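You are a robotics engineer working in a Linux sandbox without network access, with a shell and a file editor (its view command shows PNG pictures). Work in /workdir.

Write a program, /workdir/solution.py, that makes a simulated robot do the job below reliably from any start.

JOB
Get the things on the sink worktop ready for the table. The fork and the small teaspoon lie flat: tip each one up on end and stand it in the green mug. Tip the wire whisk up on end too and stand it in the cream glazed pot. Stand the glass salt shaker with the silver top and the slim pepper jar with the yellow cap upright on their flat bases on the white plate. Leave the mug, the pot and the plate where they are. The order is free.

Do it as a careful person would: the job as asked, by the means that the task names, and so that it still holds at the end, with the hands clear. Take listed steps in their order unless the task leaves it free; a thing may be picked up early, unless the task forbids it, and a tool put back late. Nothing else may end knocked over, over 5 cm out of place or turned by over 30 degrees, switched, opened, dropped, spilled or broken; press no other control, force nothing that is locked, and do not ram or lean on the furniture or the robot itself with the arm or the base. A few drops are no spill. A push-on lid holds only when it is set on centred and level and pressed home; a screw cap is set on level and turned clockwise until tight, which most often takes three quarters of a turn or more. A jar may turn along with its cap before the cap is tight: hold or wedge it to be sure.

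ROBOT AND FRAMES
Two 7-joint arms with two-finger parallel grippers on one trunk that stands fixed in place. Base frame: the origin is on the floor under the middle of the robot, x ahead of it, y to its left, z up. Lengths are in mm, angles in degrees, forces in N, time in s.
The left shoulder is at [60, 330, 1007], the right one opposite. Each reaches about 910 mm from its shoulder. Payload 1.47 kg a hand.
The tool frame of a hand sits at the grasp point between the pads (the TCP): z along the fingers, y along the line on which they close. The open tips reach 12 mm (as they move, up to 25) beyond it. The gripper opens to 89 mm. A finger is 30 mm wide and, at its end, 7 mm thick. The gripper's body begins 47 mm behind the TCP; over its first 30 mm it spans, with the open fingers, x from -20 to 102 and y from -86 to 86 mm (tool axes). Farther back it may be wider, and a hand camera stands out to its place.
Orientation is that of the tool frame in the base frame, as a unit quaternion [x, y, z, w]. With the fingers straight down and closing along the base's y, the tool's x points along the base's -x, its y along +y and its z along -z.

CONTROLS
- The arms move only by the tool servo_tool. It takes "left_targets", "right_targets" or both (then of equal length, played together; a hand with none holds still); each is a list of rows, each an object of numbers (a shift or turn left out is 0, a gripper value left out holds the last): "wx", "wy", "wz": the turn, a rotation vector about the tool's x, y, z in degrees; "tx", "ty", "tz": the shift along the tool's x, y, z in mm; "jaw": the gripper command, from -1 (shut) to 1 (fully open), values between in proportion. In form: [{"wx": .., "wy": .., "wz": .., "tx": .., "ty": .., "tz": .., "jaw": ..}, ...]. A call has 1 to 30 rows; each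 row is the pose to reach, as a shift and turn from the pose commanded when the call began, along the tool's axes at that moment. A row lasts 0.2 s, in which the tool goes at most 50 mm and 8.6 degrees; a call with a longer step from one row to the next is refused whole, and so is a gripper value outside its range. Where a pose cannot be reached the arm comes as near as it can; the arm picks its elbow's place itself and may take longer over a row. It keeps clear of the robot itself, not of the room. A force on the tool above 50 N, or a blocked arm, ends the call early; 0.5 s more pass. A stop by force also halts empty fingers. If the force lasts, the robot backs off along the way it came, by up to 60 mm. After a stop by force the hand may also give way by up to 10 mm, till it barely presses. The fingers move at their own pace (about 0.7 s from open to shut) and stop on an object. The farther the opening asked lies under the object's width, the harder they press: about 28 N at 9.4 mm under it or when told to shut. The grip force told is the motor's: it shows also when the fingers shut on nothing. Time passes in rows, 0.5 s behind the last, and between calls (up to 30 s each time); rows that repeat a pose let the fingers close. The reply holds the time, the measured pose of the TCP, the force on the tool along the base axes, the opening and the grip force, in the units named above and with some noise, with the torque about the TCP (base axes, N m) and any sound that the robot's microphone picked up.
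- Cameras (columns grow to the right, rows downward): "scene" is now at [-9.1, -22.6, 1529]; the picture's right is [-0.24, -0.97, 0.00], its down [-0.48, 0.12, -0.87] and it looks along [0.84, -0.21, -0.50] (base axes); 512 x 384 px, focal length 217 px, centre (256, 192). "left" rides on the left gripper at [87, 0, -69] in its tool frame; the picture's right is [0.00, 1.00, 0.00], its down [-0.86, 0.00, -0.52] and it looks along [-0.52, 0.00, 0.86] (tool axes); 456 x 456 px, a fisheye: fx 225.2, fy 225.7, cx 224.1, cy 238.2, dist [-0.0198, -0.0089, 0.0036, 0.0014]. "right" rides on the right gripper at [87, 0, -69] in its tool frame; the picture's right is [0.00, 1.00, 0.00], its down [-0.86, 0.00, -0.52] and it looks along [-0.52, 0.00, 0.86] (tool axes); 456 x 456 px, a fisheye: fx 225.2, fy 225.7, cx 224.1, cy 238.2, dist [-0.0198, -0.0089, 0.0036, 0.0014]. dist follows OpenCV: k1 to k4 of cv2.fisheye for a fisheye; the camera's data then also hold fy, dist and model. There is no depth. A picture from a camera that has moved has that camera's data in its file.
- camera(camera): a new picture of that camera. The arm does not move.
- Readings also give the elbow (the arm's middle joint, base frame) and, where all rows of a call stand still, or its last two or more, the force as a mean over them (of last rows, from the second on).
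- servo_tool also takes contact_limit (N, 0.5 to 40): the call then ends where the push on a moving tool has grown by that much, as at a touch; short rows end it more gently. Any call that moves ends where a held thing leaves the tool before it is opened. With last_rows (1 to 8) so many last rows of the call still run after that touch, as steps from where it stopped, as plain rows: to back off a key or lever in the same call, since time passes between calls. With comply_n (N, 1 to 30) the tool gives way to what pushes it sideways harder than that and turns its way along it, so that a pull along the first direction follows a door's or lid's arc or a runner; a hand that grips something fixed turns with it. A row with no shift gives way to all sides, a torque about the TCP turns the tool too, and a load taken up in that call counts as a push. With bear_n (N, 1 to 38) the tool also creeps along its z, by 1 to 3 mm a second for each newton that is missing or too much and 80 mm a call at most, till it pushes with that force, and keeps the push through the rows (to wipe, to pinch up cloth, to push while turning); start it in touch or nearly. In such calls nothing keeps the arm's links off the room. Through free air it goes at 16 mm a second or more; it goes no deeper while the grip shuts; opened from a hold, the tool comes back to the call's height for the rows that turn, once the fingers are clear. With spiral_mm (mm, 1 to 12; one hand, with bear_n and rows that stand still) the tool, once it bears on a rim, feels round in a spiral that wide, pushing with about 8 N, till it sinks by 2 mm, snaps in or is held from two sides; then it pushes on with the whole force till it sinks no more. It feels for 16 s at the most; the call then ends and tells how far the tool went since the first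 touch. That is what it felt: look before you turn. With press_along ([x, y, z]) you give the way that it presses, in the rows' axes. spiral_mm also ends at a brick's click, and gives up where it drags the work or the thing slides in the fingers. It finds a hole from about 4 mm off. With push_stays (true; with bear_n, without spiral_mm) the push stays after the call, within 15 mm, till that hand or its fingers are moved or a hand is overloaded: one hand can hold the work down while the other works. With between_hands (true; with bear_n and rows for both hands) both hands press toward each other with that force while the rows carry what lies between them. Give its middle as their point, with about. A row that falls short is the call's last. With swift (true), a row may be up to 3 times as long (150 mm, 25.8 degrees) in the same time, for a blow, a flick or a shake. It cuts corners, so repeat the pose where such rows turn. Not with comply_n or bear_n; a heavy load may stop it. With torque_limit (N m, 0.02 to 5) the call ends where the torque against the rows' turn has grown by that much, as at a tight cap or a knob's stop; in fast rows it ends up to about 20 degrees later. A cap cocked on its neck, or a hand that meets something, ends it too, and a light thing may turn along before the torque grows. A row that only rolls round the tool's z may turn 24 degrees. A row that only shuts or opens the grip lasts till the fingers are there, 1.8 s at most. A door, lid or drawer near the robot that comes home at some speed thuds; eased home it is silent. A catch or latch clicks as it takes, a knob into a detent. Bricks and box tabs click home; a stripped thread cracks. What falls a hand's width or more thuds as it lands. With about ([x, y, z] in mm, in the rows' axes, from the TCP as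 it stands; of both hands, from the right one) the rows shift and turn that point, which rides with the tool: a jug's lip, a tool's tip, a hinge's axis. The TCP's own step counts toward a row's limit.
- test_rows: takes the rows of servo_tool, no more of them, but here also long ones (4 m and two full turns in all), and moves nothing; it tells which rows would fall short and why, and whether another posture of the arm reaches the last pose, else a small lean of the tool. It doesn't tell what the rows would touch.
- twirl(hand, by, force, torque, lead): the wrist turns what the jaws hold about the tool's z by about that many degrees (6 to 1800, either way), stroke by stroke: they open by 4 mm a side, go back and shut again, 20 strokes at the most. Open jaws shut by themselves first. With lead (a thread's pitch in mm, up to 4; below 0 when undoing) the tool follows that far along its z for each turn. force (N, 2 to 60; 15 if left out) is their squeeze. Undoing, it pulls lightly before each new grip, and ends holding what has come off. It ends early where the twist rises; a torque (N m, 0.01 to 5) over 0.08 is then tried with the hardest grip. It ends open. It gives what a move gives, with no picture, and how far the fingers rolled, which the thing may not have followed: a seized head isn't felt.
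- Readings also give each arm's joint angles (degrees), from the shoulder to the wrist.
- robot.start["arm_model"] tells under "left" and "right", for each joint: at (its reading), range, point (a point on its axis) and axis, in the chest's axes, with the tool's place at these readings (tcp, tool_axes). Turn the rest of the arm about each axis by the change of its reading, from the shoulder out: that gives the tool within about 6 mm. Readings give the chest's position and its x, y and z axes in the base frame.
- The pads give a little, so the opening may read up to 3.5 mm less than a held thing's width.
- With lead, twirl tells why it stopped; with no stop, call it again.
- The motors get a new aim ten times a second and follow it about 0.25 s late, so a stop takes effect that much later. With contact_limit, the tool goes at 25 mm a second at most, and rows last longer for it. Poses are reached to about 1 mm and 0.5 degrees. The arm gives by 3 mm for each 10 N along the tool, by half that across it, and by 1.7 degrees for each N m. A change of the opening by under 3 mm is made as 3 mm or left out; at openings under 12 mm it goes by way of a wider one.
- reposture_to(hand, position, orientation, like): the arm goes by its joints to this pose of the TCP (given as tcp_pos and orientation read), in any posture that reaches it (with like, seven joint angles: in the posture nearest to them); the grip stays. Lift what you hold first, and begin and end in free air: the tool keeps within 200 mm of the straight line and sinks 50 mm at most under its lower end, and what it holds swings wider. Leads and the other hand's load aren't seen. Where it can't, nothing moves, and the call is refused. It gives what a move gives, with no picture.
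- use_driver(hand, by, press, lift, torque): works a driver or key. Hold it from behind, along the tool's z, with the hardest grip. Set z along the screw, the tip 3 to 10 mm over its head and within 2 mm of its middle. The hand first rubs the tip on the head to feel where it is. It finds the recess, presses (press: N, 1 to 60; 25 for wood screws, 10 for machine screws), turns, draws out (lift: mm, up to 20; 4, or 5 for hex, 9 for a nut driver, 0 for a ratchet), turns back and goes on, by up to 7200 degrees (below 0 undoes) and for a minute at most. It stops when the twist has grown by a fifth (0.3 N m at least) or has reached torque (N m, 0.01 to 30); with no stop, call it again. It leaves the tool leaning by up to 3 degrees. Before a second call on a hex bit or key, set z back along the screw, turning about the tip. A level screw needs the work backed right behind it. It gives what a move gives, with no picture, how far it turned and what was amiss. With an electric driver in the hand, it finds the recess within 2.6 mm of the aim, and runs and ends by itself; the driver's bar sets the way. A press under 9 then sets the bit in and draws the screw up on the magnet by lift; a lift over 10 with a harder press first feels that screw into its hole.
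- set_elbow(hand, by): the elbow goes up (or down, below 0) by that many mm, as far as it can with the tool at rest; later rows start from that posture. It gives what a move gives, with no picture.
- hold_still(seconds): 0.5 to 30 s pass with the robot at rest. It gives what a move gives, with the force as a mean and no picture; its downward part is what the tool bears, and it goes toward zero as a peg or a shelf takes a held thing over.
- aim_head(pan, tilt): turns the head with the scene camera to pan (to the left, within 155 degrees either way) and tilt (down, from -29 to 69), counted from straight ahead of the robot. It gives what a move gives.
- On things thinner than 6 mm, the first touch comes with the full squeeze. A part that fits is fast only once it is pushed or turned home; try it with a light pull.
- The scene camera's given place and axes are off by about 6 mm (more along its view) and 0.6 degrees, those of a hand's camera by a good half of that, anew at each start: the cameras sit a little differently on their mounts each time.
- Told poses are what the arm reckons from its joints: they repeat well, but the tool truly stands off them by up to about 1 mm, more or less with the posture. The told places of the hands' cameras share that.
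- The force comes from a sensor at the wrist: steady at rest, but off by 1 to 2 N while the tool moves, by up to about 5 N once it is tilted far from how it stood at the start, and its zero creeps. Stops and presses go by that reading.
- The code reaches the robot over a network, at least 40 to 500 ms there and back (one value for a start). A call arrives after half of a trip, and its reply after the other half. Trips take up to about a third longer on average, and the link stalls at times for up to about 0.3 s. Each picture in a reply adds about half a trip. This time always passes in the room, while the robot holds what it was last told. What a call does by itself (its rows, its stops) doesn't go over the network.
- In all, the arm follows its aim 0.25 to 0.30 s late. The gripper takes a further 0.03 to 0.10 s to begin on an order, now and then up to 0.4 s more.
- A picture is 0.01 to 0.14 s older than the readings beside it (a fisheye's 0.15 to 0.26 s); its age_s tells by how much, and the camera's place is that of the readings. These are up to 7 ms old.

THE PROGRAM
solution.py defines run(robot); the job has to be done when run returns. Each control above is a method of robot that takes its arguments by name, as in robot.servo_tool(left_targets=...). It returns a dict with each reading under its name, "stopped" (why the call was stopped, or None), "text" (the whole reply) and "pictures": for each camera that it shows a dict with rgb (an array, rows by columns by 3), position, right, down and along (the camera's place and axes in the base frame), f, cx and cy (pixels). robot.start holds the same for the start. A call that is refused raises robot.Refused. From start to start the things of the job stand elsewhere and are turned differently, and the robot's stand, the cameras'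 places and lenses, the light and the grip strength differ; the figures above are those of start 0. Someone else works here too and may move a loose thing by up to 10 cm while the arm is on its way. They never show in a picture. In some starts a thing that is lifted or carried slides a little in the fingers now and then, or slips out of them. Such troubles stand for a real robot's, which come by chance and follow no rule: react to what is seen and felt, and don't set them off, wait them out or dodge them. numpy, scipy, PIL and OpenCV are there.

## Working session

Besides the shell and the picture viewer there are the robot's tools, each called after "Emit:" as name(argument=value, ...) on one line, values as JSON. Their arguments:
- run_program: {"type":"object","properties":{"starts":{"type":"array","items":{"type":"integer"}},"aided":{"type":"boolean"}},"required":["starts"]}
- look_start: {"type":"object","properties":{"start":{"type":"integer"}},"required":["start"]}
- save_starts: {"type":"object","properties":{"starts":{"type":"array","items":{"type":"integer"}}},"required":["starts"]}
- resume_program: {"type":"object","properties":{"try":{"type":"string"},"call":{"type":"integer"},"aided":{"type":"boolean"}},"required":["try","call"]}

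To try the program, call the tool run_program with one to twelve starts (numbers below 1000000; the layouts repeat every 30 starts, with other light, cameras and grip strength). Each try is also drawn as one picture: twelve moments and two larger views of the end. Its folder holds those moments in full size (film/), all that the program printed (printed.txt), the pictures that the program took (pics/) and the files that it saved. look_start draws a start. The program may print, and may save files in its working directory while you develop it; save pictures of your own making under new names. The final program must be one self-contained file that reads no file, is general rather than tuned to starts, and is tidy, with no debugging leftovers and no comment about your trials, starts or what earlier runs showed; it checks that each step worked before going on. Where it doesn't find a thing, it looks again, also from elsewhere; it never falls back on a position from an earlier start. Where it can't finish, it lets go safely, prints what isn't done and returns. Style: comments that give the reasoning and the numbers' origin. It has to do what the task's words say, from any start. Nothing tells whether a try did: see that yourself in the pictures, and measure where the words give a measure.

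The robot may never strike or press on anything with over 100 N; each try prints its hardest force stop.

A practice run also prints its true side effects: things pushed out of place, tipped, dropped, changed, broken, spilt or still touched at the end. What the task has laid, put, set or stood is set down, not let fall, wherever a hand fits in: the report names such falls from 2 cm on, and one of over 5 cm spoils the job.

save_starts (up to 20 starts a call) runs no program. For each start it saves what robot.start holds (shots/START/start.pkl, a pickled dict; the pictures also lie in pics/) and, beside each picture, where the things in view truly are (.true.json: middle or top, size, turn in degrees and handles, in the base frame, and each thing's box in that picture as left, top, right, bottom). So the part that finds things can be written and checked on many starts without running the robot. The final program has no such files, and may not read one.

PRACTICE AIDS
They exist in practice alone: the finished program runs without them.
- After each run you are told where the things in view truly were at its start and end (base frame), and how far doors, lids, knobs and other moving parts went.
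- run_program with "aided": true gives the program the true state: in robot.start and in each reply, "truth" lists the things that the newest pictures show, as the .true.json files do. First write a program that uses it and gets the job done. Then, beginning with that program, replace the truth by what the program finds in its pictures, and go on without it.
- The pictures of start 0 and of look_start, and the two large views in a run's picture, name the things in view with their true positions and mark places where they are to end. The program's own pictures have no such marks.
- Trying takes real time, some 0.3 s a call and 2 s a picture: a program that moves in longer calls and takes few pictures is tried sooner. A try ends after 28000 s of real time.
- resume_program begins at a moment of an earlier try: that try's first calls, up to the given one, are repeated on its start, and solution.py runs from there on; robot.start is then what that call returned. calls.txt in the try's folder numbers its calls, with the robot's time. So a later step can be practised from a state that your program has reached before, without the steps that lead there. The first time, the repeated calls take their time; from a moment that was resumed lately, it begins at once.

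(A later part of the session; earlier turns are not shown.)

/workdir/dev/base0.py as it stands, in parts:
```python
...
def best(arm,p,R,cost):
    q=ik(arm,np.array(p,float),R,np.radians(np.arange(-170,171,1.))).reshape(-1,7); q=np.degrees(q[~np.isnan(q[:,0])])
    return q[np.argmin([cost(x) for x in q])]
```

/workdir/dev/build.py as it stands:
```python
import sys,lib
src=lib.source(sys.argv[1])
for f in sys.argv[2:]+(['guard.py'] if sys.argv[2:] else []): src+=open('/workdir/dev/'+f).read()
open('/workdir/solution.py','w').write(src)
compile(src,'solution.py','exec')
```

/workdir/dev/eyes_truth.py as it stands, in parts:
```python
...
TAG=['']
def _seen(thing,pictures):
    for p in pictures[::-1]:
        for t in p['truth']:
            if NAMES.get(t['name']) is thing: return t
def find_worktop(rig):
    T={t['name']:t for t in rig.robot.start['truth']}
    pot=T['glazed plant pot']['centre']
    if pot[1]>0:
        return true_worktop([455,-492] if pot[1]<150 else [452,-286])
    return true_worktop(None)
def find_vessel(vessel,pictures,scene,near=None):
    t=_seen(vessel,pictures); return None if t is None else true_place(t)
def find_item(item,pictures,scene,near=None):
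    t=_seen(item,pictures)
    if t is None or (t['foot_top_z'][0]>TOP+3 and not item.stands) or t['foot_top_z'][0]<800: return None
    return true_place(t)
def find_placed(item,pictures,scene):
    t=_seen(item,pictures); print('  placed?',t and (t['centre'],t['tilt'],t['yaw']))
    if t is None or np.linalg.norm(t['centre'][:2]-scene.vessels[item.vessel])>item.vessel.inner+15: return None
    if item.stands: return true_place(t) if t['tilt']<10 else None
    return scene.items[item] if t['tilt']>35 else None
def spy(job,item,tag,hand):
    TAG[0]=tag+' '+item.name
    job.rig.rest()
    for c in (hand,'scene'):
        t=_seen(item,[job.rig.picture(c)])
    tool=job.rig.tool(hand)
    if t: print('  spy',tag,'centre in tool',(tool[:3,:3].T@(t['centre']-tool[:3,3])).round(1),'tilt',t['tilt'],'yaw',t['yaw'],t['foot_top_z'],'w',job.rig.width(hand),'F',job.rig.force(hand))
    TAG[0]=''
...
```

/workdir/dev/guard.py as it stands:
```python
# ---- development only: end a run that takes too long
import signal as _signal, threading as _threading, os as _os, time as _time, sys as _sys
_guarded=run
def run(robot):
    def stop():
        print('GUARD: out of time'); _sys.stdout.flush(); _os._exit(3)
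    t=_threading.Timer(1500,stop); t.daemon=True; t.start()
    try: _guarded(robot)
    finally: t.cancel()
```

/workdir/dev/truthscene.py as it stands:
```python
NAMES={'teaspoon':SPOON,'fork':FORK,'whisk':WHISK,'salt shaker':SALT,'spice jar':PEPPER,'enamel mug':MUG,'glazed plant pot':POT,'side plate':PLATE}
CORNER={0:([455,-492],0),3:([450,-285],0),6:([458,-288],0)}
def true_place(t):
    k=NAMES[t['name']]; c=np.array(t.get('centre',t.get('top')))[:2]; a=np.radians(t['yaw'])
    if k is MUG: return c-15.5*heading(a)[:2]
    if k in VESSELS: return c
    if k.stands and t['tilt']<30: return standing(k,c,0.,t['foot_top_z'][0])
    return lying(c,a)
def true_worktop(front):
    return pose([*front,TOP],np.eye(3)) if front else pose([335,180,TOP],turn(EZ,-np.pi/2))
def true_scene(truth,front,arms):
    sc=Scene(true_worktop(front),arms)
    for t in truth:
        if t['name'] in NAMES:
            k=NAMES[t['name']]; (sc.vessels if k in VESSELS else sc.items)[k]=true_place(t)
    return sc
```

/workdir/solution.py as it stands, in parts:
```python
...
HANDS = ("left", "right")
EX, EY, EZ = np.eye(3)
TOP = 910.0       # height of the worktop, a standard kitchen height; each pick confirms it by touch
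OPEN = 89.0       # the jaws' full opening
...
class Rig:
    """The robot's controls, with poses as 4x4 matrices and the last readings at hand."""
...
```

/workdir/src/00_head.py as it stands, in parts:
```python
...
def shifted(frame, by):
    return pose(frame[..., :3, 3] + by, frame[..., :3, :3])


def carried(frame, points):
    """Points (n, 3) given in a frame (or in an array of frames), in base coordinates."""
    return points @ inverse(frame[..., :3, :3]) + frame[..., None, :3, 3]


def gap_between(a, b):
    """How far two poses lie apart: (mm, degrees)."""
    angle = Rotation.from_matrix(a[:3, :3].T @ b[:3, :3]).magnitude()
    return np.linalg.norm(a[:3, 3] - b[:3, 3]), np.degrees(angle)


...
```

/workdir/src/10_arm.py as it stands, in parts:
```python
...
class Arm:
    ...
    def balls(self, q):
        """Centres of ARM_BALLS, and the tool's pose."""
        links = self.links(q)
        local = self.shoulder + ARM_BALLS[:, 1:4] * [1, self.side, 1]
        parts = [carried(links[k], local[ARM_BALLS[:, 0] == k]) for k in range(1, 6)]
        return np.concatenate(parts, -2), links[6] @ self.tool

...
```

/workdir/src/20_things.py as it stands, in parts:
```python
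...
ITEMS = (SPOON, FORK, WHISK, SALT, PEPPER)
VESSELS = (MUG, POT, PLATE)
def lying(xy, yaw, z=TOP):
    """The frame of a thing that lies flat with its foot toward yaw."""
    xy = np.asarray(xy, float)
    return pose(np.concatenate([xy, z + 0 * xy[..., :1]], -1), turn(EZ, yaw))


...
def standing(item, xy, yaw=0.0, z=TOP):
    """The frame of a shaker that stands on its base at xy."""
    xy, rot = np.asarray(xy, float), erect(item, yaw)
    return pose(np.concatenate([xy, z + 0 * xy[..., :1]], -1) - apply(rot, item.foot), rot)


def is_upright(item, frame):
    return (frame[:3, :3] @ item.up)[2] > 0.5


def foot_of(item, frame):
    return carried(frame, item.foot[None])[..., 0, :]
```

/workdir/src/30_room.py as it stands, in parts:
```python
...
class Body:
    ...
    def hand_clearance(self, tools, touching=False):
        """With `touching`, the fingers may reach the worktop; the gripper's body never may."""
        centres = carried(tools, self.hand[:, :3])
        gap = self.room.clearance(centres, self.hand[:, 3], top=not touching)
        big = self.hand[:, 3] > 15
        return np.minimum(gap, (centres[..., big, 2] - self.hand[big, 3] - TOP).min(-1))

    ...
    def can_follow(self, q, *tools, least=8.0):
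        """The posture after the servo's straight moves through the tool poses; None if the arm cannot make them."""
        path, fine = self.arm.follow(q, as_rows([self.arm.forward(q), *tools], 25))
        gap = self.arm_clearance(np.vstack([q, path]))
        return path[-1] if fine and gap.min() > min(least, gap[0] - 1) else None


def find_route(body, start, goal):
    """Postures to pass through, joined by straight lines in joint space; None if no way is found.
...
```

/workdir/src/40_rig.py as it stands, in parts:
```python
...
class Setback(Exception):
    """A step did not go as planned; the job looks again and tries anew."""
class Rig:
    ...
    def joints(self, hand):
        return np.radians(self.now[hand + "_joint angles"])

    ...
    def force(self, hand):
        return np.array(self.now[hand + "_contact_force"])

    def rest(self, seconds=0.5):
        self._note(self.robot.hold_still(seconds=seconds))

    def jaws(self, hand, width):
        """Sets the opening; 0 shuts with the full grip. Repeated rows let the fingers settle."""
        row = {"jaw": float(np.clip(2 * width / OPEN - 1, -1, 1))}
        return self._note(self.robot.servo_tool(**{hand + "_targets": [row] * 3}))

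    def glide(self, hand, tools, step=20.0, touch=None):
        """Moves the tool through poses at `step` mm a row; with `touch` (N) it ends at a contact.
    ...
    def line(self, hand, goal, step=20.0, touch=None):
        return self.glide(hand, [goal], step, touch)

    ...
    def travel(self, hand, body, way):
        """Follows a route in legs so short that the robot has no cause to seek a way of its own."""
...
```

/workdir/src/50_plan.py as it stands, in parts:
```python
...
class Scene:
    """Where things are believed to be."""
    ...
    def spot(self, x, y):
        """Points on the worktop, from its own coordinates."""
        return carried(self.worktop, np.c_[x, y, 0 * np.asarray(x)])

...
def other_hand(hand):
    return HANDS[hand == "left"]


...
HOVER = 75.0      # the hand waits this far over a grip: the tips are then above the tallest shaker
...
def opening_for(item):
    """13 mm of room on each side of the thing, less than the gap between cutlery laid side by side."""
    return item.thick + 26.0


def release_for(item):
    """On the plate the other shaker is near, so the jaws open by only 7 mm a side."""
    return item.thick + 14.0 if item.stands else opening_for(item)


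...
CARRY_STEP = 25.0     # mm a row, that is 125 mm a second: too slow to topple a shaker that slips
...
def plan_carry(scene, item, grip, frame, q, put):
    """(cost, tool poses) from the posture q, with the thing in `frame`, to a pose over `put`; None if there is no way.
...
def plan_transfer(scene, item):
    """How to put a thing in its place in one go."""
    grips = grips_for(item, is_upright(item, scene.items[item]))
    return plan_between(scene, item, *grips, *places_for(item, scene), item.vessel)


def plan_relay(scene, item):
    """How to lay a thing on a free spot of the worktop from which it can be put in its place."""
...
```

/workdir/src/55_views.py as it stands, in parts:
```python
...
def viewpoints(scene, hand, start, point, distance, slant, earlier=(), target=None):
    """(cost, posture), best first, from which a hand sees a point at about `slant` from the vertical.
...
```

View /workdir/pics/a.png

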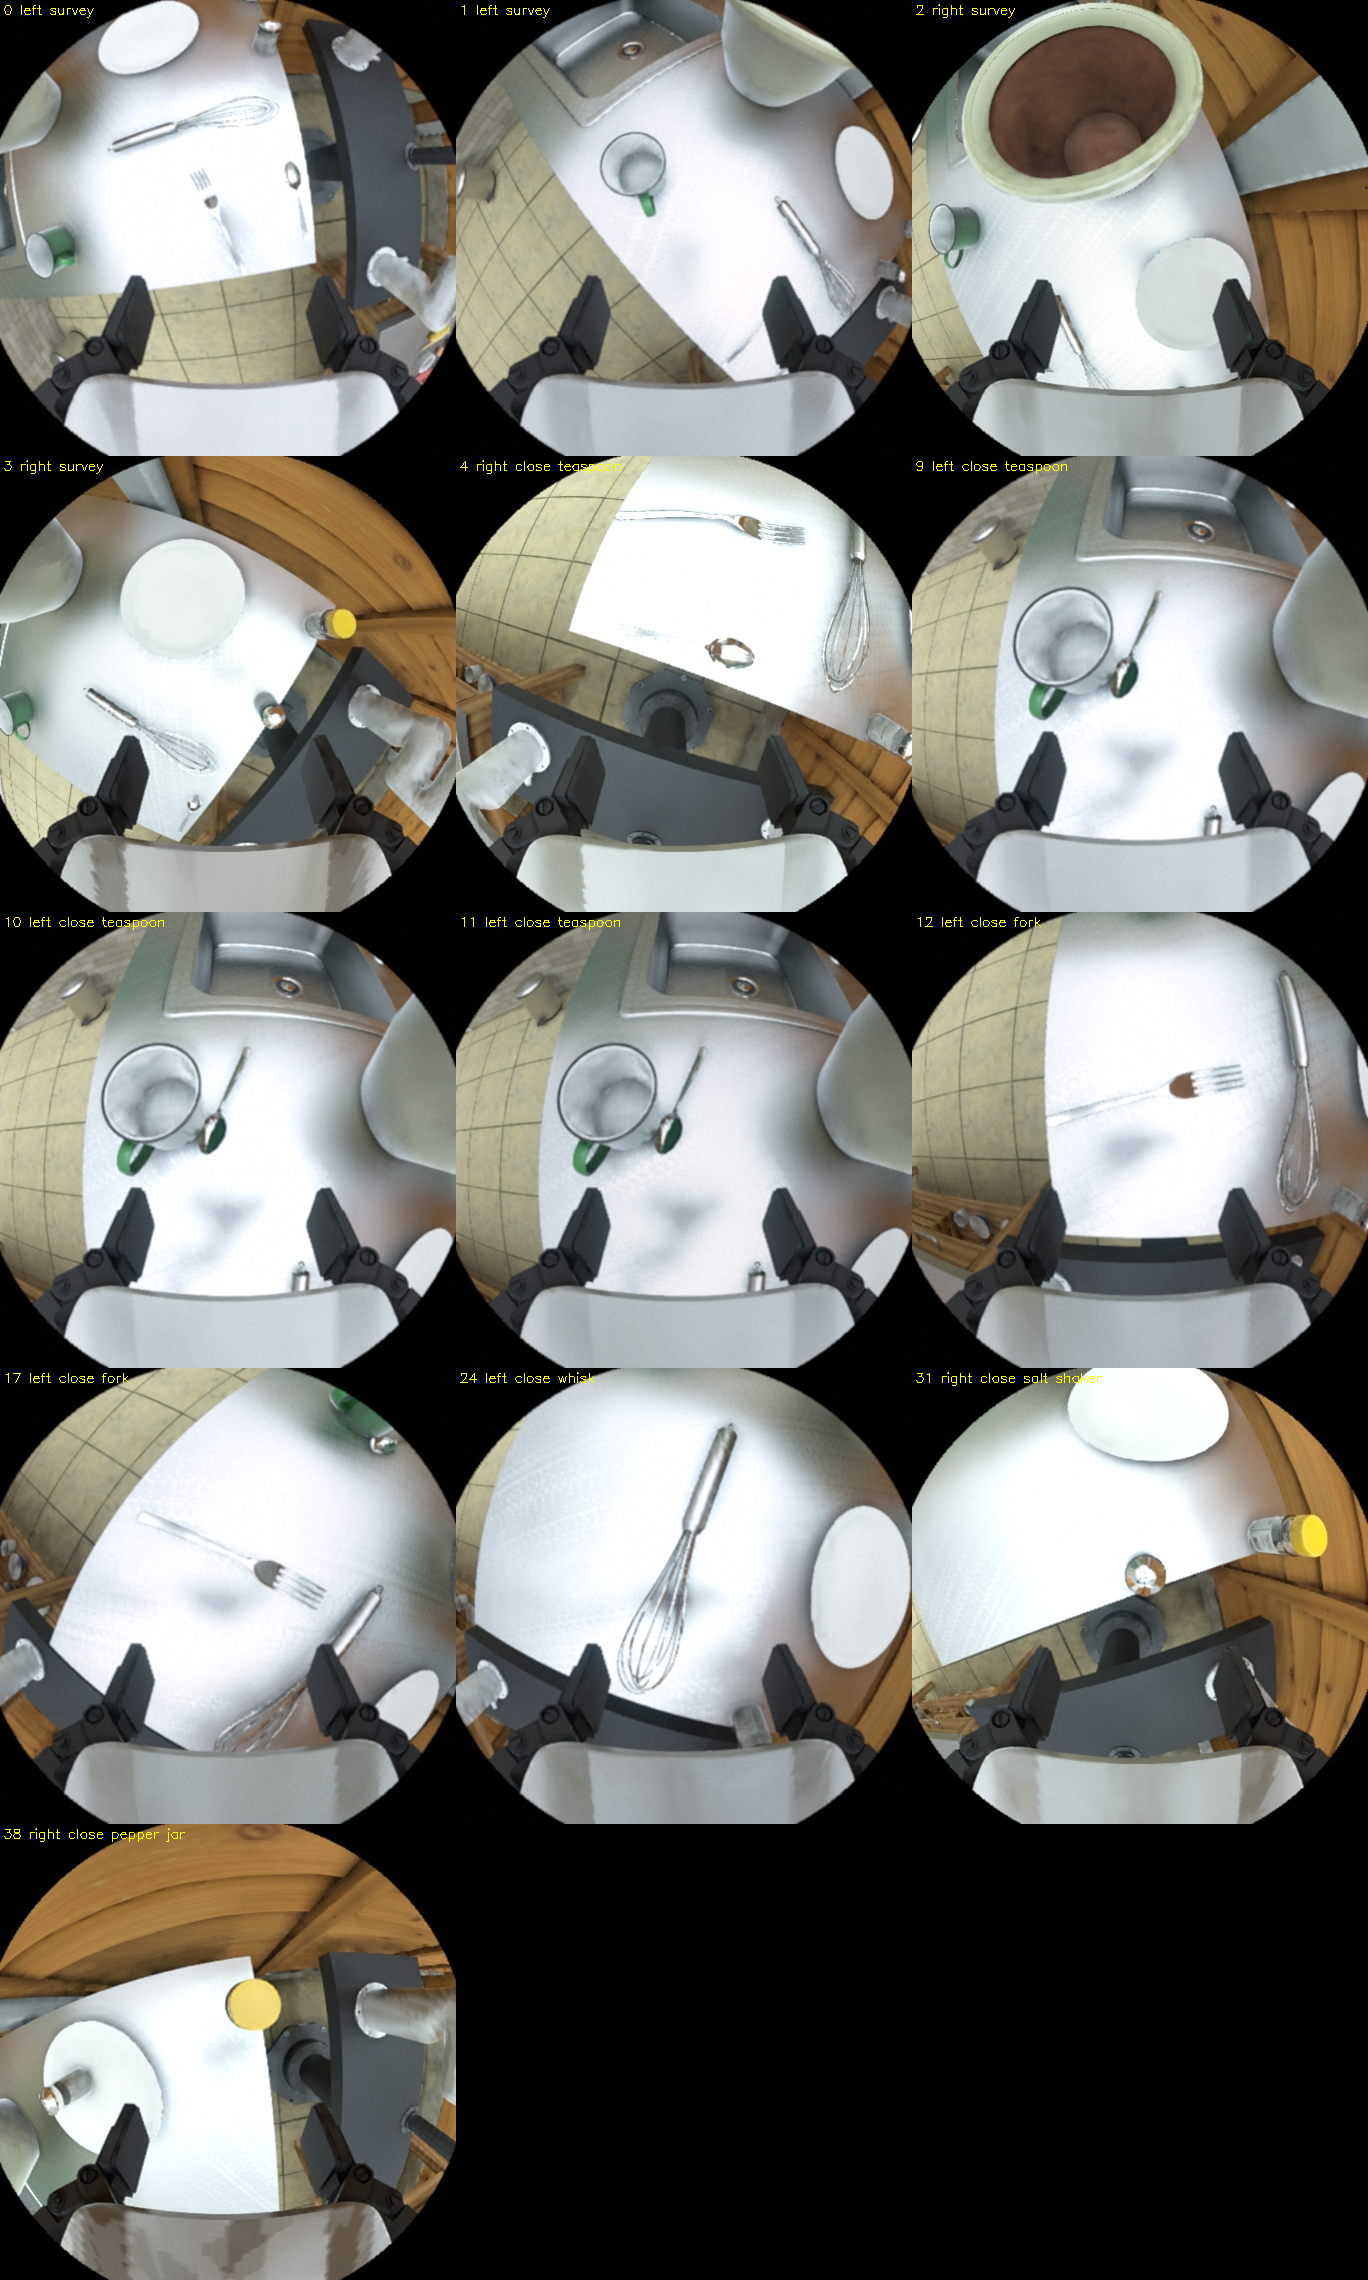

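```bash
cd /workdir; cat > src/80_job.py <<'EOF'


# --------------------------------------------------------------------------- the job

EMPTY = 1.2     # shut jaws read 0; a teaspoon that has rolled onto its edge still reads 2 mm


class Job:
    def __init__(self, robot):
        self.rig = Rig(robot)
        self.scene = Scene(find_worktop(self.rig), self.rig.arms)
        self.busy = None      # the hand that is away from its parking place

    # ---- moving with empty hands

    def go(self, hand, goal, width=OPEN):
        """Takes one arm to a posture, with the other one parked."""
        if self.busy not in (None, hand):
            self.park(self.busy)
        self.busy = hand
        self.move(hand, goal, width)

    def move(self, hand, goal, width):
        rig = self.rig
        if rig.width(hand) > width + 5:
            rig.jaws(hand, width)
        body = self.scene.body(hand, rig.width(hand), other=rig.joints(other_hand(hand)))
        way = find_route(body, rig.joints(hand), goal)
        if way is None:
            raise Setback(f"no clear way for the {hand} arm")
        rig.travel(hand, body, way)
        if rig.width(hand) < width - 5:
            rig.jaws(hand, width)

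    def park(self, hand):
        self.move(hand, self.scene.parked[hand], OPEN)
        self.busy = None

    def withdraw(self, hand):
        """Lifts the hand straight out from among the things, as far as the arm can."""
        body = self.scene.body(hand, self.rig.width(hand))
        for rise in (HOVER, HOVER / 2, HOVER / 4):
            goal = shifted(self.rig.tool(hand), rise * EZ)
            if body.can_follow(self.rig.joints(hand), goal) is not None:
                self.rig.line(hand, goal)
                return

    # ---- looking

    def snap(self, hand):
        self.rig.rest()      # a hand's picture is a quarter of a second old
        return self.rig.picture(hand)

    def look(self, point, distance, slant=0.0, earlier=(), target=None):
        """A picture of a point from whichever hand sees it best."""
        choices = []
        for hand in HANDS:
            found = viewpoints(self.scene, hand, self.rig.joints(hand), point, distance, slant, earlier, target)
            choices += [(cost + 0.7 * (hand != self.busy), hand, q) for cost, q in found]
        for _, hand, q in sorted(choices, key=lambda choice: choice[0])[:3]:
            try:
                self.go(hand, q)
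                return self.snap(hand)
            except Setback as setback:
                print(setback)
        raise Setback("no view to be had")

    def survey(self):
        scene = self.scene
        spots = scene.spot([150, 150, 450, 450], [160, 460, 460, 160])
        pictures = [self.look(spot, 360) for spot in spots[np.argsort(-spots[:, 1].round(-2), kind="stable")]]
        for vessel in VESSELS:
            scene.vessels[vessel] = find_vessel(vessel, pictures, scene)
        for item in ITEMS:
            scene.items[item] = find_item(item, pictures, scene)

    def locate(self, item):
        scene = self.scene
        for _ in range(2):
            point = carried(scene.items[item], item.balls[:, :3]).mean(0)
            pictures = [self.look(point, 230, np.radians(30), target=[item])]
            if not item.round:
                pictures.append(self.look(point, 230, np.radians(40), pictures, target=[item]))
            frame = find_item(item, pictures, scene)
            if frame is None:
                frame = find_item(item, [self.look(point, 420)], scene)
            if frame is None:
                raise Setback(f"the {item.name} is not to be seen")
            off = gap_between(frame, scene.items[item])[0]
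            scene.items[item] = frame
            if off < 60:
                return

    # ---- taking and setting down

    def take(self, item, plan):
        """Shuts the hand on the thing; returns the tool poses that carry it to over its place."""
        rig, scene, hand, visit = self.rig, self.scene, plan.hand, plan.take
        self.go(hand, visit.q, opening_for(item))
        for width in (OPEN, 70.0):
            if width > rig.width(hand) + 5 and scene.body(hand, width).hand_clearance(visit.above) > 5:
                rig.jaws(hand, width)
        frame = find_item(item, [self.snap(hand)], scene, near=scene.items[item])
        if frame is None:
            raise Setback(f"the {item.name} is no longer there")
        scene.items[item] = frame
        if is_upright(item, frame):
            frame = shifted(visit.frame, foot_of(item, frame) - foot_of(item, visit.frame))
        tool = frame @ plan.grip
        off, turned = gap_between(tool, visit.tool)
        if off > 20 or turned > 12 or visit.body.hand_clearance(tool, touching=True) < 1:
            raise Setback(f"the {item.name} has moved")
        q = visit.body.can_follow(rig.joints(hand), shifted(tool, HOVER * EZ), tool)
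        carry = None if q is None else plan_carry(scene, item, plan.grip, frame, q, plan.put)
        if carry is None:
            raise Setback(f"the arm cannot carry the {item.name} from this posture")
        rig.jaws(hand, opening_for(item))
        rig.line(hand, shifted(tool, HOVER * EZ))
        if rig.line(hand, shifted(tool, (0 if item.round else 7) * EZ), touch=6):
            raise Setback(f"the fingers met something over the {item.name}")
        if not item.round:
            stopped = rig.line(hand, shifted(tool, -4 * EZ), step=2, touch=4)
            print('  touch', bool(stopped), (rig.tool(hand) - tool)[:3, 3].round(1))
            rig.line(hand, shifted(rig.tool(hand), -0.7 * EZ))
        spy(self, item, 'before', hand)
        rig.jaws(hand, 0)
        print('  shut', rig.width(hand), rig.now[hand + '_finger_force'], 'planned centre in tool', carried(np.linalg.inv(plan.grip), np.array([[0, 0, item.profile[:, 2].max() / (1 if item.round else 2)]])))
        if not max(EMPTY, (item.thick - 6) * item.round) < rig.width(hand) < item.thick + 5:
            rig.jaws(hand, opening_for(item))
            raise Setback(f"the fingers did not get the {item.name}")
        spy(self, item, 'shut', hand)
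        return carry[1]

    def lost(self, item, plan):
        """Raises a Setback if the thing has left the hand, and notes where to look for it."""
        if self.rig.width(plan.hand) < EMPTY:
            frame = self.rig.tool(plan.hand) @ np.linalg.inv(plan.grip)
            xy = carried(frame, item.balls[:, :3]).mean(0)[:2]
            self.scene.items[item] = standing(item, xy) if item.stands else lying(xy, np.arctan2(frame[1, 0], frame[0, 0]))
            print('  LOST at', frame[:3, 3], 'rise', frame[2, 3] - TOP)
            raise Setback(f"the {item.name} slipped out")

    def put(self, item, plan, way):
        rig, scene, hand, visit = self.rig, self.scene, plan.hand, plan.put
        t0 = rig.now['clock']
        stopped = rig.glide(hand, way, step=CARRY_STEP)
        print('  carried', stopped, round(rig.now['clock'] - t0, 1), 's; w', rig.width(hand), 'max rise', (way[:, 2, 3].max() - way[0, 2, 3]).round())
        if stopped:
            rig.rest()
            spy(self, item, 'stopped', hand)
            self.lost(item, plan)
            rig.glide(hand, way[np.argmin(np.linalg.norm(way[:, :3, 3] - rig.tool(hand)[:3, 3], axis=1)):], step=CARRY_STEP)
        spy(self, item, 'above', hand)
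        self.lost(item, plan)
        by_touch = item.stands or plan.vessel is None
        stopped = rig.line(hand, shifted(visit.tool, 10 * by_touch * EZ), touch=4)
        if by_touch and not stopped:
            stopped = rig.line(hand, shifted(visit.tool, -10 * EZ), step=2, touch=3)
        print('  lowered', stopped, (rig.tool(hand) - visit.tool)[:3, 3].round(1), rig.force(hand))
        spy(self, item, 'down', hand)
        self.lost(item, plan)
        rig.jaws(hand, release_for(item))
        stopped = rig.line(hand, shifted(rig.tool(hand), visit.away[:3, 3] - visit.tool[:3, 3]), step=10)
        if stopped: print('  away', stopped)
        scene.items[item] = visit.frame
        if plan.vessel:
            scene.placed.add(item)

    def handle(self, item):
        scene = self.scene
        TAG[0] = 'close ' + item.name
        self.locate(item)
        TAG[0] = 'hover ' + item.name
        plan = plan_transfer(scene, item) or plan_relay(scene, item)
        if plan is None:
            raise Setback(f"no way to move the {item.name}")
        print('==', item.name, plan.hand, 'relay' if plan.vessel is None else '', 't', self.rig.now['clock'], 'at', scene.items[item][:3, 3], 'up', (plan.put.frame[:3, :3] @ item.up) * 100, 'tool z', plan.put.tool[:3, 2] * 100)
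        try:
            self.put(item, plan, self.take(item, plan))
        except Setback:
            self.withdraw(plan.hand)
            raise
        if plan.vessel:
            TAG[0] = 'check ' + item.name
            vessel = item.vessel
            picture = self.look(np.r_[scene.vessels[vessel], vessel.rim], 260, np.radians(35), target=[vessel, *scene.placed])
            xy = find_vessel(vessel, [picture], scene)
            if xy is not None:
                scene.vessels[vessel] = xy
            if find_placed(item, [picture], scene) is None:
                scene.placed.discard(item)
                raise Setback("not placed")

    def do(self):
        for hand in HANDS[::-1]:
            self.park(hand)
        TAG[0] = 'parked'
        for c in ('left', 'right'):
            self.snap(c)
        TAG[0] = 'survey'
        self.survey()
        for _ in range(2):
            for item in ITEMS:
                for _ in range(3):
                    if item in self.scene.placed:
                        break
                    try:
                        self.handle(item)
                    except Setback as setback:
                        print('SETBACK', setback)
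                        if 'no way' in str(setback) or 'not to be seen' in str(setback):
                            break
        self.park(self.busy)
        TAG[0] = 'end'
        for c in ('left', 'right', 'scene'):
            self.snap(c)


def run(robot):
    np.set_printoptions(precision=1, suppress=True)
    Job(robot).do()
EOF
python3 - <<'EOF'
s=open('/workdir/dev/eyes_truth.py').read()
s=s.replace("""    for c in (hand,'scene'):
        t=_seen(item,[job.rig.picture(c)])""","""    t=_seen(item,[job.rig.picture(hand)])""")
s=s.replace("""    TAG[0]=tag+' '+item.name
    job.rig.rest()
""","""    TAG[0]=tag+' '+item.name
""")
open('/workdir/dev/eyes_truth.py','w').write(s)
EOF
cd dev; python3 build.py 80 truthscene.py eyes_truth.py
```

```text
(no output)
```

Emit:
run_program(starts=[4], aided=true)

```text
start 4: the program ran to its end; ended at 368 s after 193 calls; force stops 0; side effects: none; picture: runs/017_start4/film.png
truly, at the start (base frame, mm): teaspoon middle [384.0, 77.0, 917.0], turned -83.0 degrees; enamel mug middle [837.0, 76.0, 950.0], turned 159.0 degrees; fork middle [515.0, 94.0, 921.0], turned -76.0 degrees; whisk middle [540.0, -78.0, 937.0], turned 180.0 degrees; glazed plant pot middle [872.0, -239.0, 1017.0], turned -24.0 degrees; spice jar middle [378.0, -373.0, 960.0], turned 97.0 degrees; side plate top [590.0, -299.0, 916.0], turned 84.0 degrees; salt shaker middle [386.0, -217.0, 954.0], turned -49.0 degrees; lid middle [378.0, -373.0, 1004.0], turned 97.0 degrees
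truly, at the end (base frame, mm): enamel mug middle [836.0, 76.0, 950.0], turned 158.0 degrees; fork middle [881.0, 77.0, 987.0], turned -167.0 degrees; whisk middle [843.0, -228.0, 1042.0], turned 22.0 degrees; glazed plant pot middle [872.0, -239.0, 1017.0], turned -24.0 degrees; spice jar middle [559.0, -299.0, 966.0], turned 103.0 degrees; side plate top [590.0, -299.0, 916.0], turned 84.0 degrees; salt shaker middle [620.0, -298.0, 960.0], turned -59.0 degrees
truly, parts that move: sink unit cupboard door turns from 0 (shut) to 94 (open) degrees: 0 at the start, 0 to 0 on the way, 0 at the end; tap lever turns from 0 (shut) to 40 (open) degrees: -0 at the start, -0 to -0 on the way, -0 at the end; tap spout turns from 0 (shut) to 60 (open) degrees: 0 at the start, 0 to 0 on the way, 0 at the end
 -167.0)
== whisk right  t 177.1 at [540. -78. 910.] up [-17.1 -29.6  94. ] tool z [97.2 -4.5 23.2]
  spy before centre in tool [-118.2   -0.8    2.8] tilt 0 yaw 180.0 [910.0, 963.0] w 47.2 F [-0.4  0.   0.2]
  shut 20.8 28.0 planned centre in tool [[-118.     0.    -0.3]]
  spy shut centre in tool [-118.1    0.3    2.5] tilt 0 yaw 179.0 [910.0, 963.0] w 20.8 F [-0.2 -0.1 -0.1]
  carried None 9.1 s; w 20.8 max rise 450.0
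  spy above centre in tool [-118.3    0.4    3.2] tilt 104 yaw 52.0 [1131.0, 1426.0] w 20.8 F [-3.4  3.1  5.1]
  lowered None [ 0.3 -1.7  0.7] [-4.1  3.1  6.5]
  spy down centre in tool [-118.    -0.3    2.5] tilt 104 yaw 51.0 [908.0, 1204.0] w 20.8 F [-4.1  3.1  6.5]
  placed? ([843.0, -228.0, 1042.0], 73, 22.0)
== salt shaker right  t 248.2 at [ 405.  -217.   954.9] up [  0.   0. 100.] tool z [ -5.9 -33.7 -94. ]
  spy before centre in tool [ 4.  -0.1 21.1] tilt 0 yaw -49.0 [910.0, 998.0] w 61.7 F [-1.6 -0.3  0.1]
  shut 37.6 27.6 planned centre in tool [[ 6.   0.  21.1]]
  spy shut centre in tool [ 4.3 -1.2 21.4] tilt 0 yaw -49.0 [910.0, 998.0] w 37.6 F [-1.6 -0.4  0.3]
  carried None 3.9 s; w 37.6 max rise 20.0
  spy above centre in tool [ 4.7 -0.4 20.7] tilt 0 yaw -59.0 [958.0, 1046.0] w 37.6 F [-1.7 -0.3 -1.2]
  lowered stopped in row 9 (right hand): the force on the tool changed by as much as was asked; the commanded pose now lies on the row's line, as far along as the tool got [ 0.3  0.  -0. ] [-1.2 -0.2  0.1]
  spy down centre in tool [ 5.  -0.5 21.4] tilt 0 yaw -59.0 [916.0, 1004.0] w 37.6 F [-1.2 -0.2  0.1]
  placed? ([620.0, -298.0, 960.0], 0, -59.0)
== pepper jar left  t 291.9 at [ 399.5 -373.   961. ] up [  0.  -0. 100.] tool z [ 43.9 -36.9 -81.9]
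  spy before centre in tool [ 8.  -0.2 20.4] tilt 0 yaw 97.0 [910.0, 1010.0] w 68.6 F [0.2 0.  0.1]
  shut 42.2 27.3 planned centre in tool [[ 6.9  0.  19.5]]
  spy shut centre in tool [ 8.3 -0.  20.5] tilt 0 yaw 97.0 [910.0, 1010.0] w 42.2 F [ 0.3  0.1 -0.1]
  carried None 3.6 s; w 42.2 max rise 20.0
  spy above centre in tool [ 8.  -0.5 20.3] tilt 1 yaw 102.0 [957.0, 1057.0] w 42.2 F [ 0.   0.2 -1.9]
  lowered stopped in row 9 (left hand): the force on the tool changed by as much as was asked; the commanded pose now lies on the row's line, as far along as the tool got [ 0.  -0.2  0.8] [-0.1 -0.2  0.3]
  spy down centre in tool [ 8.7 -0.5 20.4] tilt 0 yaw 103.0 [916.0, 1016.0] w 42.2 F [-0.1 -0.2  0.3]
  placed? ([559.0, -299.0, 966.0], 0, 103.0)
SETBACK no way to move the teaspoon
```

```bash
cd /workdir; head -60 runs/017_start4/printed.txt | cut -c1-220; cat runs/017_start4/calls.txt | sed -n 20,50p | cut -c1-200
```

```text
== teaspoon left  t 50.4 at [384.  77. 910.] up [34.2 -0.  94. ] tool z [ 94.4  -0.  -33. ]
  touch True [ 0.5 -0.4 -0. ]
  spy before centre in tool [-37.4  -0.5  17.7] tilt 0 yaw -83.0 [910.0, 924.0] w 34.0 F [-0.1  0.2  2.6]
  shut 8.9 27.7 planned centre in tool [[-38.    0.   18.2]]
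  spy shut centre in tool [-37.2  -0.5  18.1] tilt 1 yaw -84.0 [910.0, 924.0] w 8.9 F [-1.2  0.   4. ]
  carried None 8.1 s; w 8.9 max rise 160.0
  spy above centre in tool [-37.2   1.   18.5] tilt 71 yaw 179.0 [1003.0, 1140.0] w 8.9 F [ 0.3  0.1 -0.4]
  lowered stopped in row 4 (left hand): the held thing left the tool; the commanded pose is now the measured one [-0.4  0.2 32.3] [-0.1  0.1  0. ]
  spy down centre in tool [-91.1  14.5   6.2] tilt 50 yaw 111.0 [908.0, 1025.0] w 0.0 F [-0.1  0.1  0. ]
  LOST at [ 888.    70.5 1010.1] rise 100.10161955805665
SETBACK the teaspoon slipped out
SETBACK no way to move the teaspoon
== fork left  t 125.7 at [515.  94. 910.] up [33.   8.9 94. ] tool z [ 94.3  25.3 -21.8]
  touch True [-0.  -0.4 -0.3]
  spy before centre in tool [-29.5  -0.1  13.3] tilt 0 yaw -76.0 [910.0, 932.0] w 35.6 F [-0.1  0.2  2.1]
  shut 9.6 27.9 planned centre in tool [[-30.    0.   13.8]]
  spy shut centre in tool [-30.    0.   13.9] tilt 0 yaw -76.0 [910.0, 932.0] w 9.6 F [0.1 0.1 3.2]
  carried None 6.4 s; w 9.6 max rise 176.0
  spy above centre in tool [-29.6   0.   14. ] tilt 77 yaw -165.0 [1003.0, 1198.0] w 9.6 F [ 0.3 -0.3 -1.2]
  lowered stopped in row 4 (left hand): the force on the tool changed by as much as was asked; the commanded pose now lies on the row's line, as far along as the tool got [ 0.9  0.2 33.8] [ 0.3 -0.2 -0.9]
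  spy down centre in tool [-27.2   0.5  12.9] tilt 77 yaw -164.0 [946.0, 1141.0] w 9.6 F [ 0.3 -0.2 -0.9]
  placed? ([881.0, 77.0, 987.0], 53, -167.0)
== whisk right  t 177.1 at [540. -78. 910.] up [-17.1 -29.6  94. ] tool z [97.2 -4.5 23.2]
  spy before centre in tool [-118.2   -0.8    2.8] tilt 0 yaw 180.0 [910.0, 963.0] w 47.2 F [-0.4  0.   0.2]
  shut 20.8 28.0 planned centre in tool [[-118.     0.    -0.3]]
  spy shut centre in tool [-118.1    0.3    2.5] tilt 0 yaw 179.0 [910.0, 963.0] w 20.8 F [-0.2 -0.1 -0.1]
  carried None 9.1 s; w 20.8 max rise 450.0
  spy above centre in tool [-118.3    0.4    3.2] tilt 104 yaw 52.0 [1131.0, 1426.0] w 20.8 F [-3.4  3.1  5.1]
  lowered None [ 0.3 -1.7  0.7] [-4.1  3.1  6.5]
  spy down centre in tool [-118.    -0.3    2.5] tilt 104 yaw 51.0 [908.0, 1204.0] w 20.8 F [-4.1  3.1  6.5]
  placed? ([843.0, -228.0, 1042.0], 73, 22.0)
== salt shaker right  t 248.2 at [ 405.  -217.   954.9] up [  0.   0. 100.] tool z [ -5.9 -33.7 -94. ]
  spy before centre in tool [ 4.  -0.1 21.1] tilt 0 yaw -49.0 [910.0, 998.0] w 61.7 F [-1.6 -0.3  0.1]
  shut 37.6 27.6 planned centre in tool [[ 6.   0.  21.1]]
  spy shut centre in tool [ 4.3 -1.2 21.4] tilt 0 yaw -49.0 [910.0, 998.0] w 37.6 F [-1.6 -0.4  0.3]
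  carried None 3.9 s; w 37.6 max rise 20.0
  spy above centre in tool [ 4.7 -0.4 20.7] tilt 0 yaw -59.0 [958.0, 1046.0] w 37.6 F [-1.7 -0.3 -1.2]
  lowered stopped in row 9 (right hand): the force on the tool changed by as much as was asked; the commanded pose now lies on the row's line, as far along as the tool got [ 0.3  0.  -0. ] [-1.2 -0.2  0.1]
  spy down centre in tool [ 5.  -0.5 21.4] tilt 0 yaw -59.0 [916.0, 1004.0] w 37.6 F [-1.2 -0.2  0.1]
  placed? ([620.0, -298.0, 960.0], 0, -59.0)
== pepper jar left  t 291.9 at [ 399.5 -373.   961. ] up [  0.  -0. 100.] tool z [ 43.9 -36.9 -81.9]
  spy before centre in tool [ 8.  -0.2 20.4] tilt 0 yaw 97.0 [910.0, 1010.0] w 68.6 F [0.2 0.  0.1]
  shut 42.2 27.3 planned centre in tool [[ 6.9  0.  19.5]]
  spy shut centre in tool [ 8.3 -0.  20.5] tilt 0 yaw 97.0 [910.0, 1010.0] w 42.2 F [ 0.3  0.1 -0.1]
  carried None 3.6 s; w 42.2 max rise 20.0
  spy above centre in tool [ 8.  -0.5 20.3] tilt 1 yaw 102.0 [957.0, 1057.0] w 42.2 F [ 0.   0.2 -1.9]
  lowered stopped in row 9 (left hand): the force on the tool changed by as much as was asked; the commanded pose now lies on the row's line, as far along as the tool got [ 0.  -0.2  0.8] [-0.1 -0.2  0.3]
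  spy down centre in tool [ 8.7 -0.5 20.4] tilt 0 yaw 103.0 [916.0, 1016.0] w 42.2 F [-0.1 -0.2  0.3]
  placed? ([559.0, -299.0, 966.0], 0, 103.0)
SETBACK no way to move the teaspoon
20 35.2 s reposture_to
21 36.6 s hold_still
22 37.0 s camera
23 39.2 s reposture_to
24 40.6 s hold_still
25 40.9 s camera
26 43.8 s reposture_to
27 45.2 s hold_still
28 45.5 s camera
29 49.0 s reposture_to
30 50.4 s hold_still
31 50.7 s camera
32 54.4 s reposture_to
33 56.3 s reposture_to
34 58.2 s servo_tool
35 64.5 s reposture_to
36 66.4 s servo_tool
37 67.8 s hold_still
38 68.1 s camera
39 70.4 s servo_tool
40 71.5 s servo_tool
41 75.2 s servo_tool
42 77.1 s servo_tool
43 78.2 s servo_tool
44 78.6 s camera
45 80.7 s servo_tool
46 81.0 s camera
47 84.9 s servo_tool
48 88.8 s servo_tool
49 89.1 s camera
50 92.4 s servo_tool
```

```bash
cd /workdir; python3 - <<'EOF'
s=open('/workdir/dev/eyes_truth.py').read()
s=s.replace("""    if t is None or (t['foot_top_z'][0]>TOP+3 and not item.stands) or t['foot_top_z'][0]<800: return None""","""    if t is None or ((t['foot_top_z'][0]>TOP+3 or t['tilt']>30) and not item.stands) or t['foot_top_z'][0]<800: return None
    if item.stands and t['tilt']>30: print('  TOPPLED',t); return None""")
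open('/workdir/dev/eyes_truth.py','w').write(s)
s=open('/workdir/src/80_job.py').read()
s=s.replace("""        except Setback:
            self.withdraw(plan.hand)
            raise
        if plan.vessel:
            TAG[0] = 'check ' + item.name
            vessel = item.vessel
            picture = self.look(np.r_[scene.vessels[vessel], vessel.rim], 260, np.radians(35), target=[vessel, *scene.placed])
            xy = find_vessel(vessel, [picture], scene)
            if xy is not None:
                scene.vessels[vessel] = xy
            if find_placed(item, [picture], scene) is None:
                scene.placed.discard(item)
                raise Setback("not placed")
""","""        except Setback as setback:
            self.withdraw(plan.hand)
            if 'slipped' not in str(setback) or np.linalg.norm(scene.items[item][:2, 3] - scene.vessels[item.vessel]) > item.vessel.outer + 40:
                raise
            print('  slipped near vessel')
            scene.items[item] = plan.put.frame
            scene.placed.add(item)
        if plan.vessel:
            TAG[0] = 'check ' + item.name
            vessel = item.vessel
            pictures = []
            for _ in range(2):
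                pictures.append(self.look(np.r_[scene.vessels[vessel], vessel.rim], 260, np.radians(35), pictures, target=[vessel, *scene.placed]))
            xy = find_vessel(vessel, pictures, scene)
            if xy is not None:
                scene.vessels[vessel] = xy
            if find_placed(item, pictures, scene) is None:
                scene.placed.discard(item)
                raise Setback("not placed")
""")
s=s.replace("""        spy(self, item, 'before', hand)
""","""        if not item.stands: spy(self, item, 'before', hand)
""").replace("""        spy(self, item, 'down', hand)
""","""        if stopped and not by_touch: spy(self, item, 'down', hand)
""").replace("""        spy(self, item, 'shut', hand)
""","""        if item.stands: spy(self, item, 'shut', hand)
""")
open('/workdir/src/80_job.py','w').write(s)
EOF
cd dev; python3 build.py 80 truthscene.py eyes_truth.py
```

```text
(no output)
```

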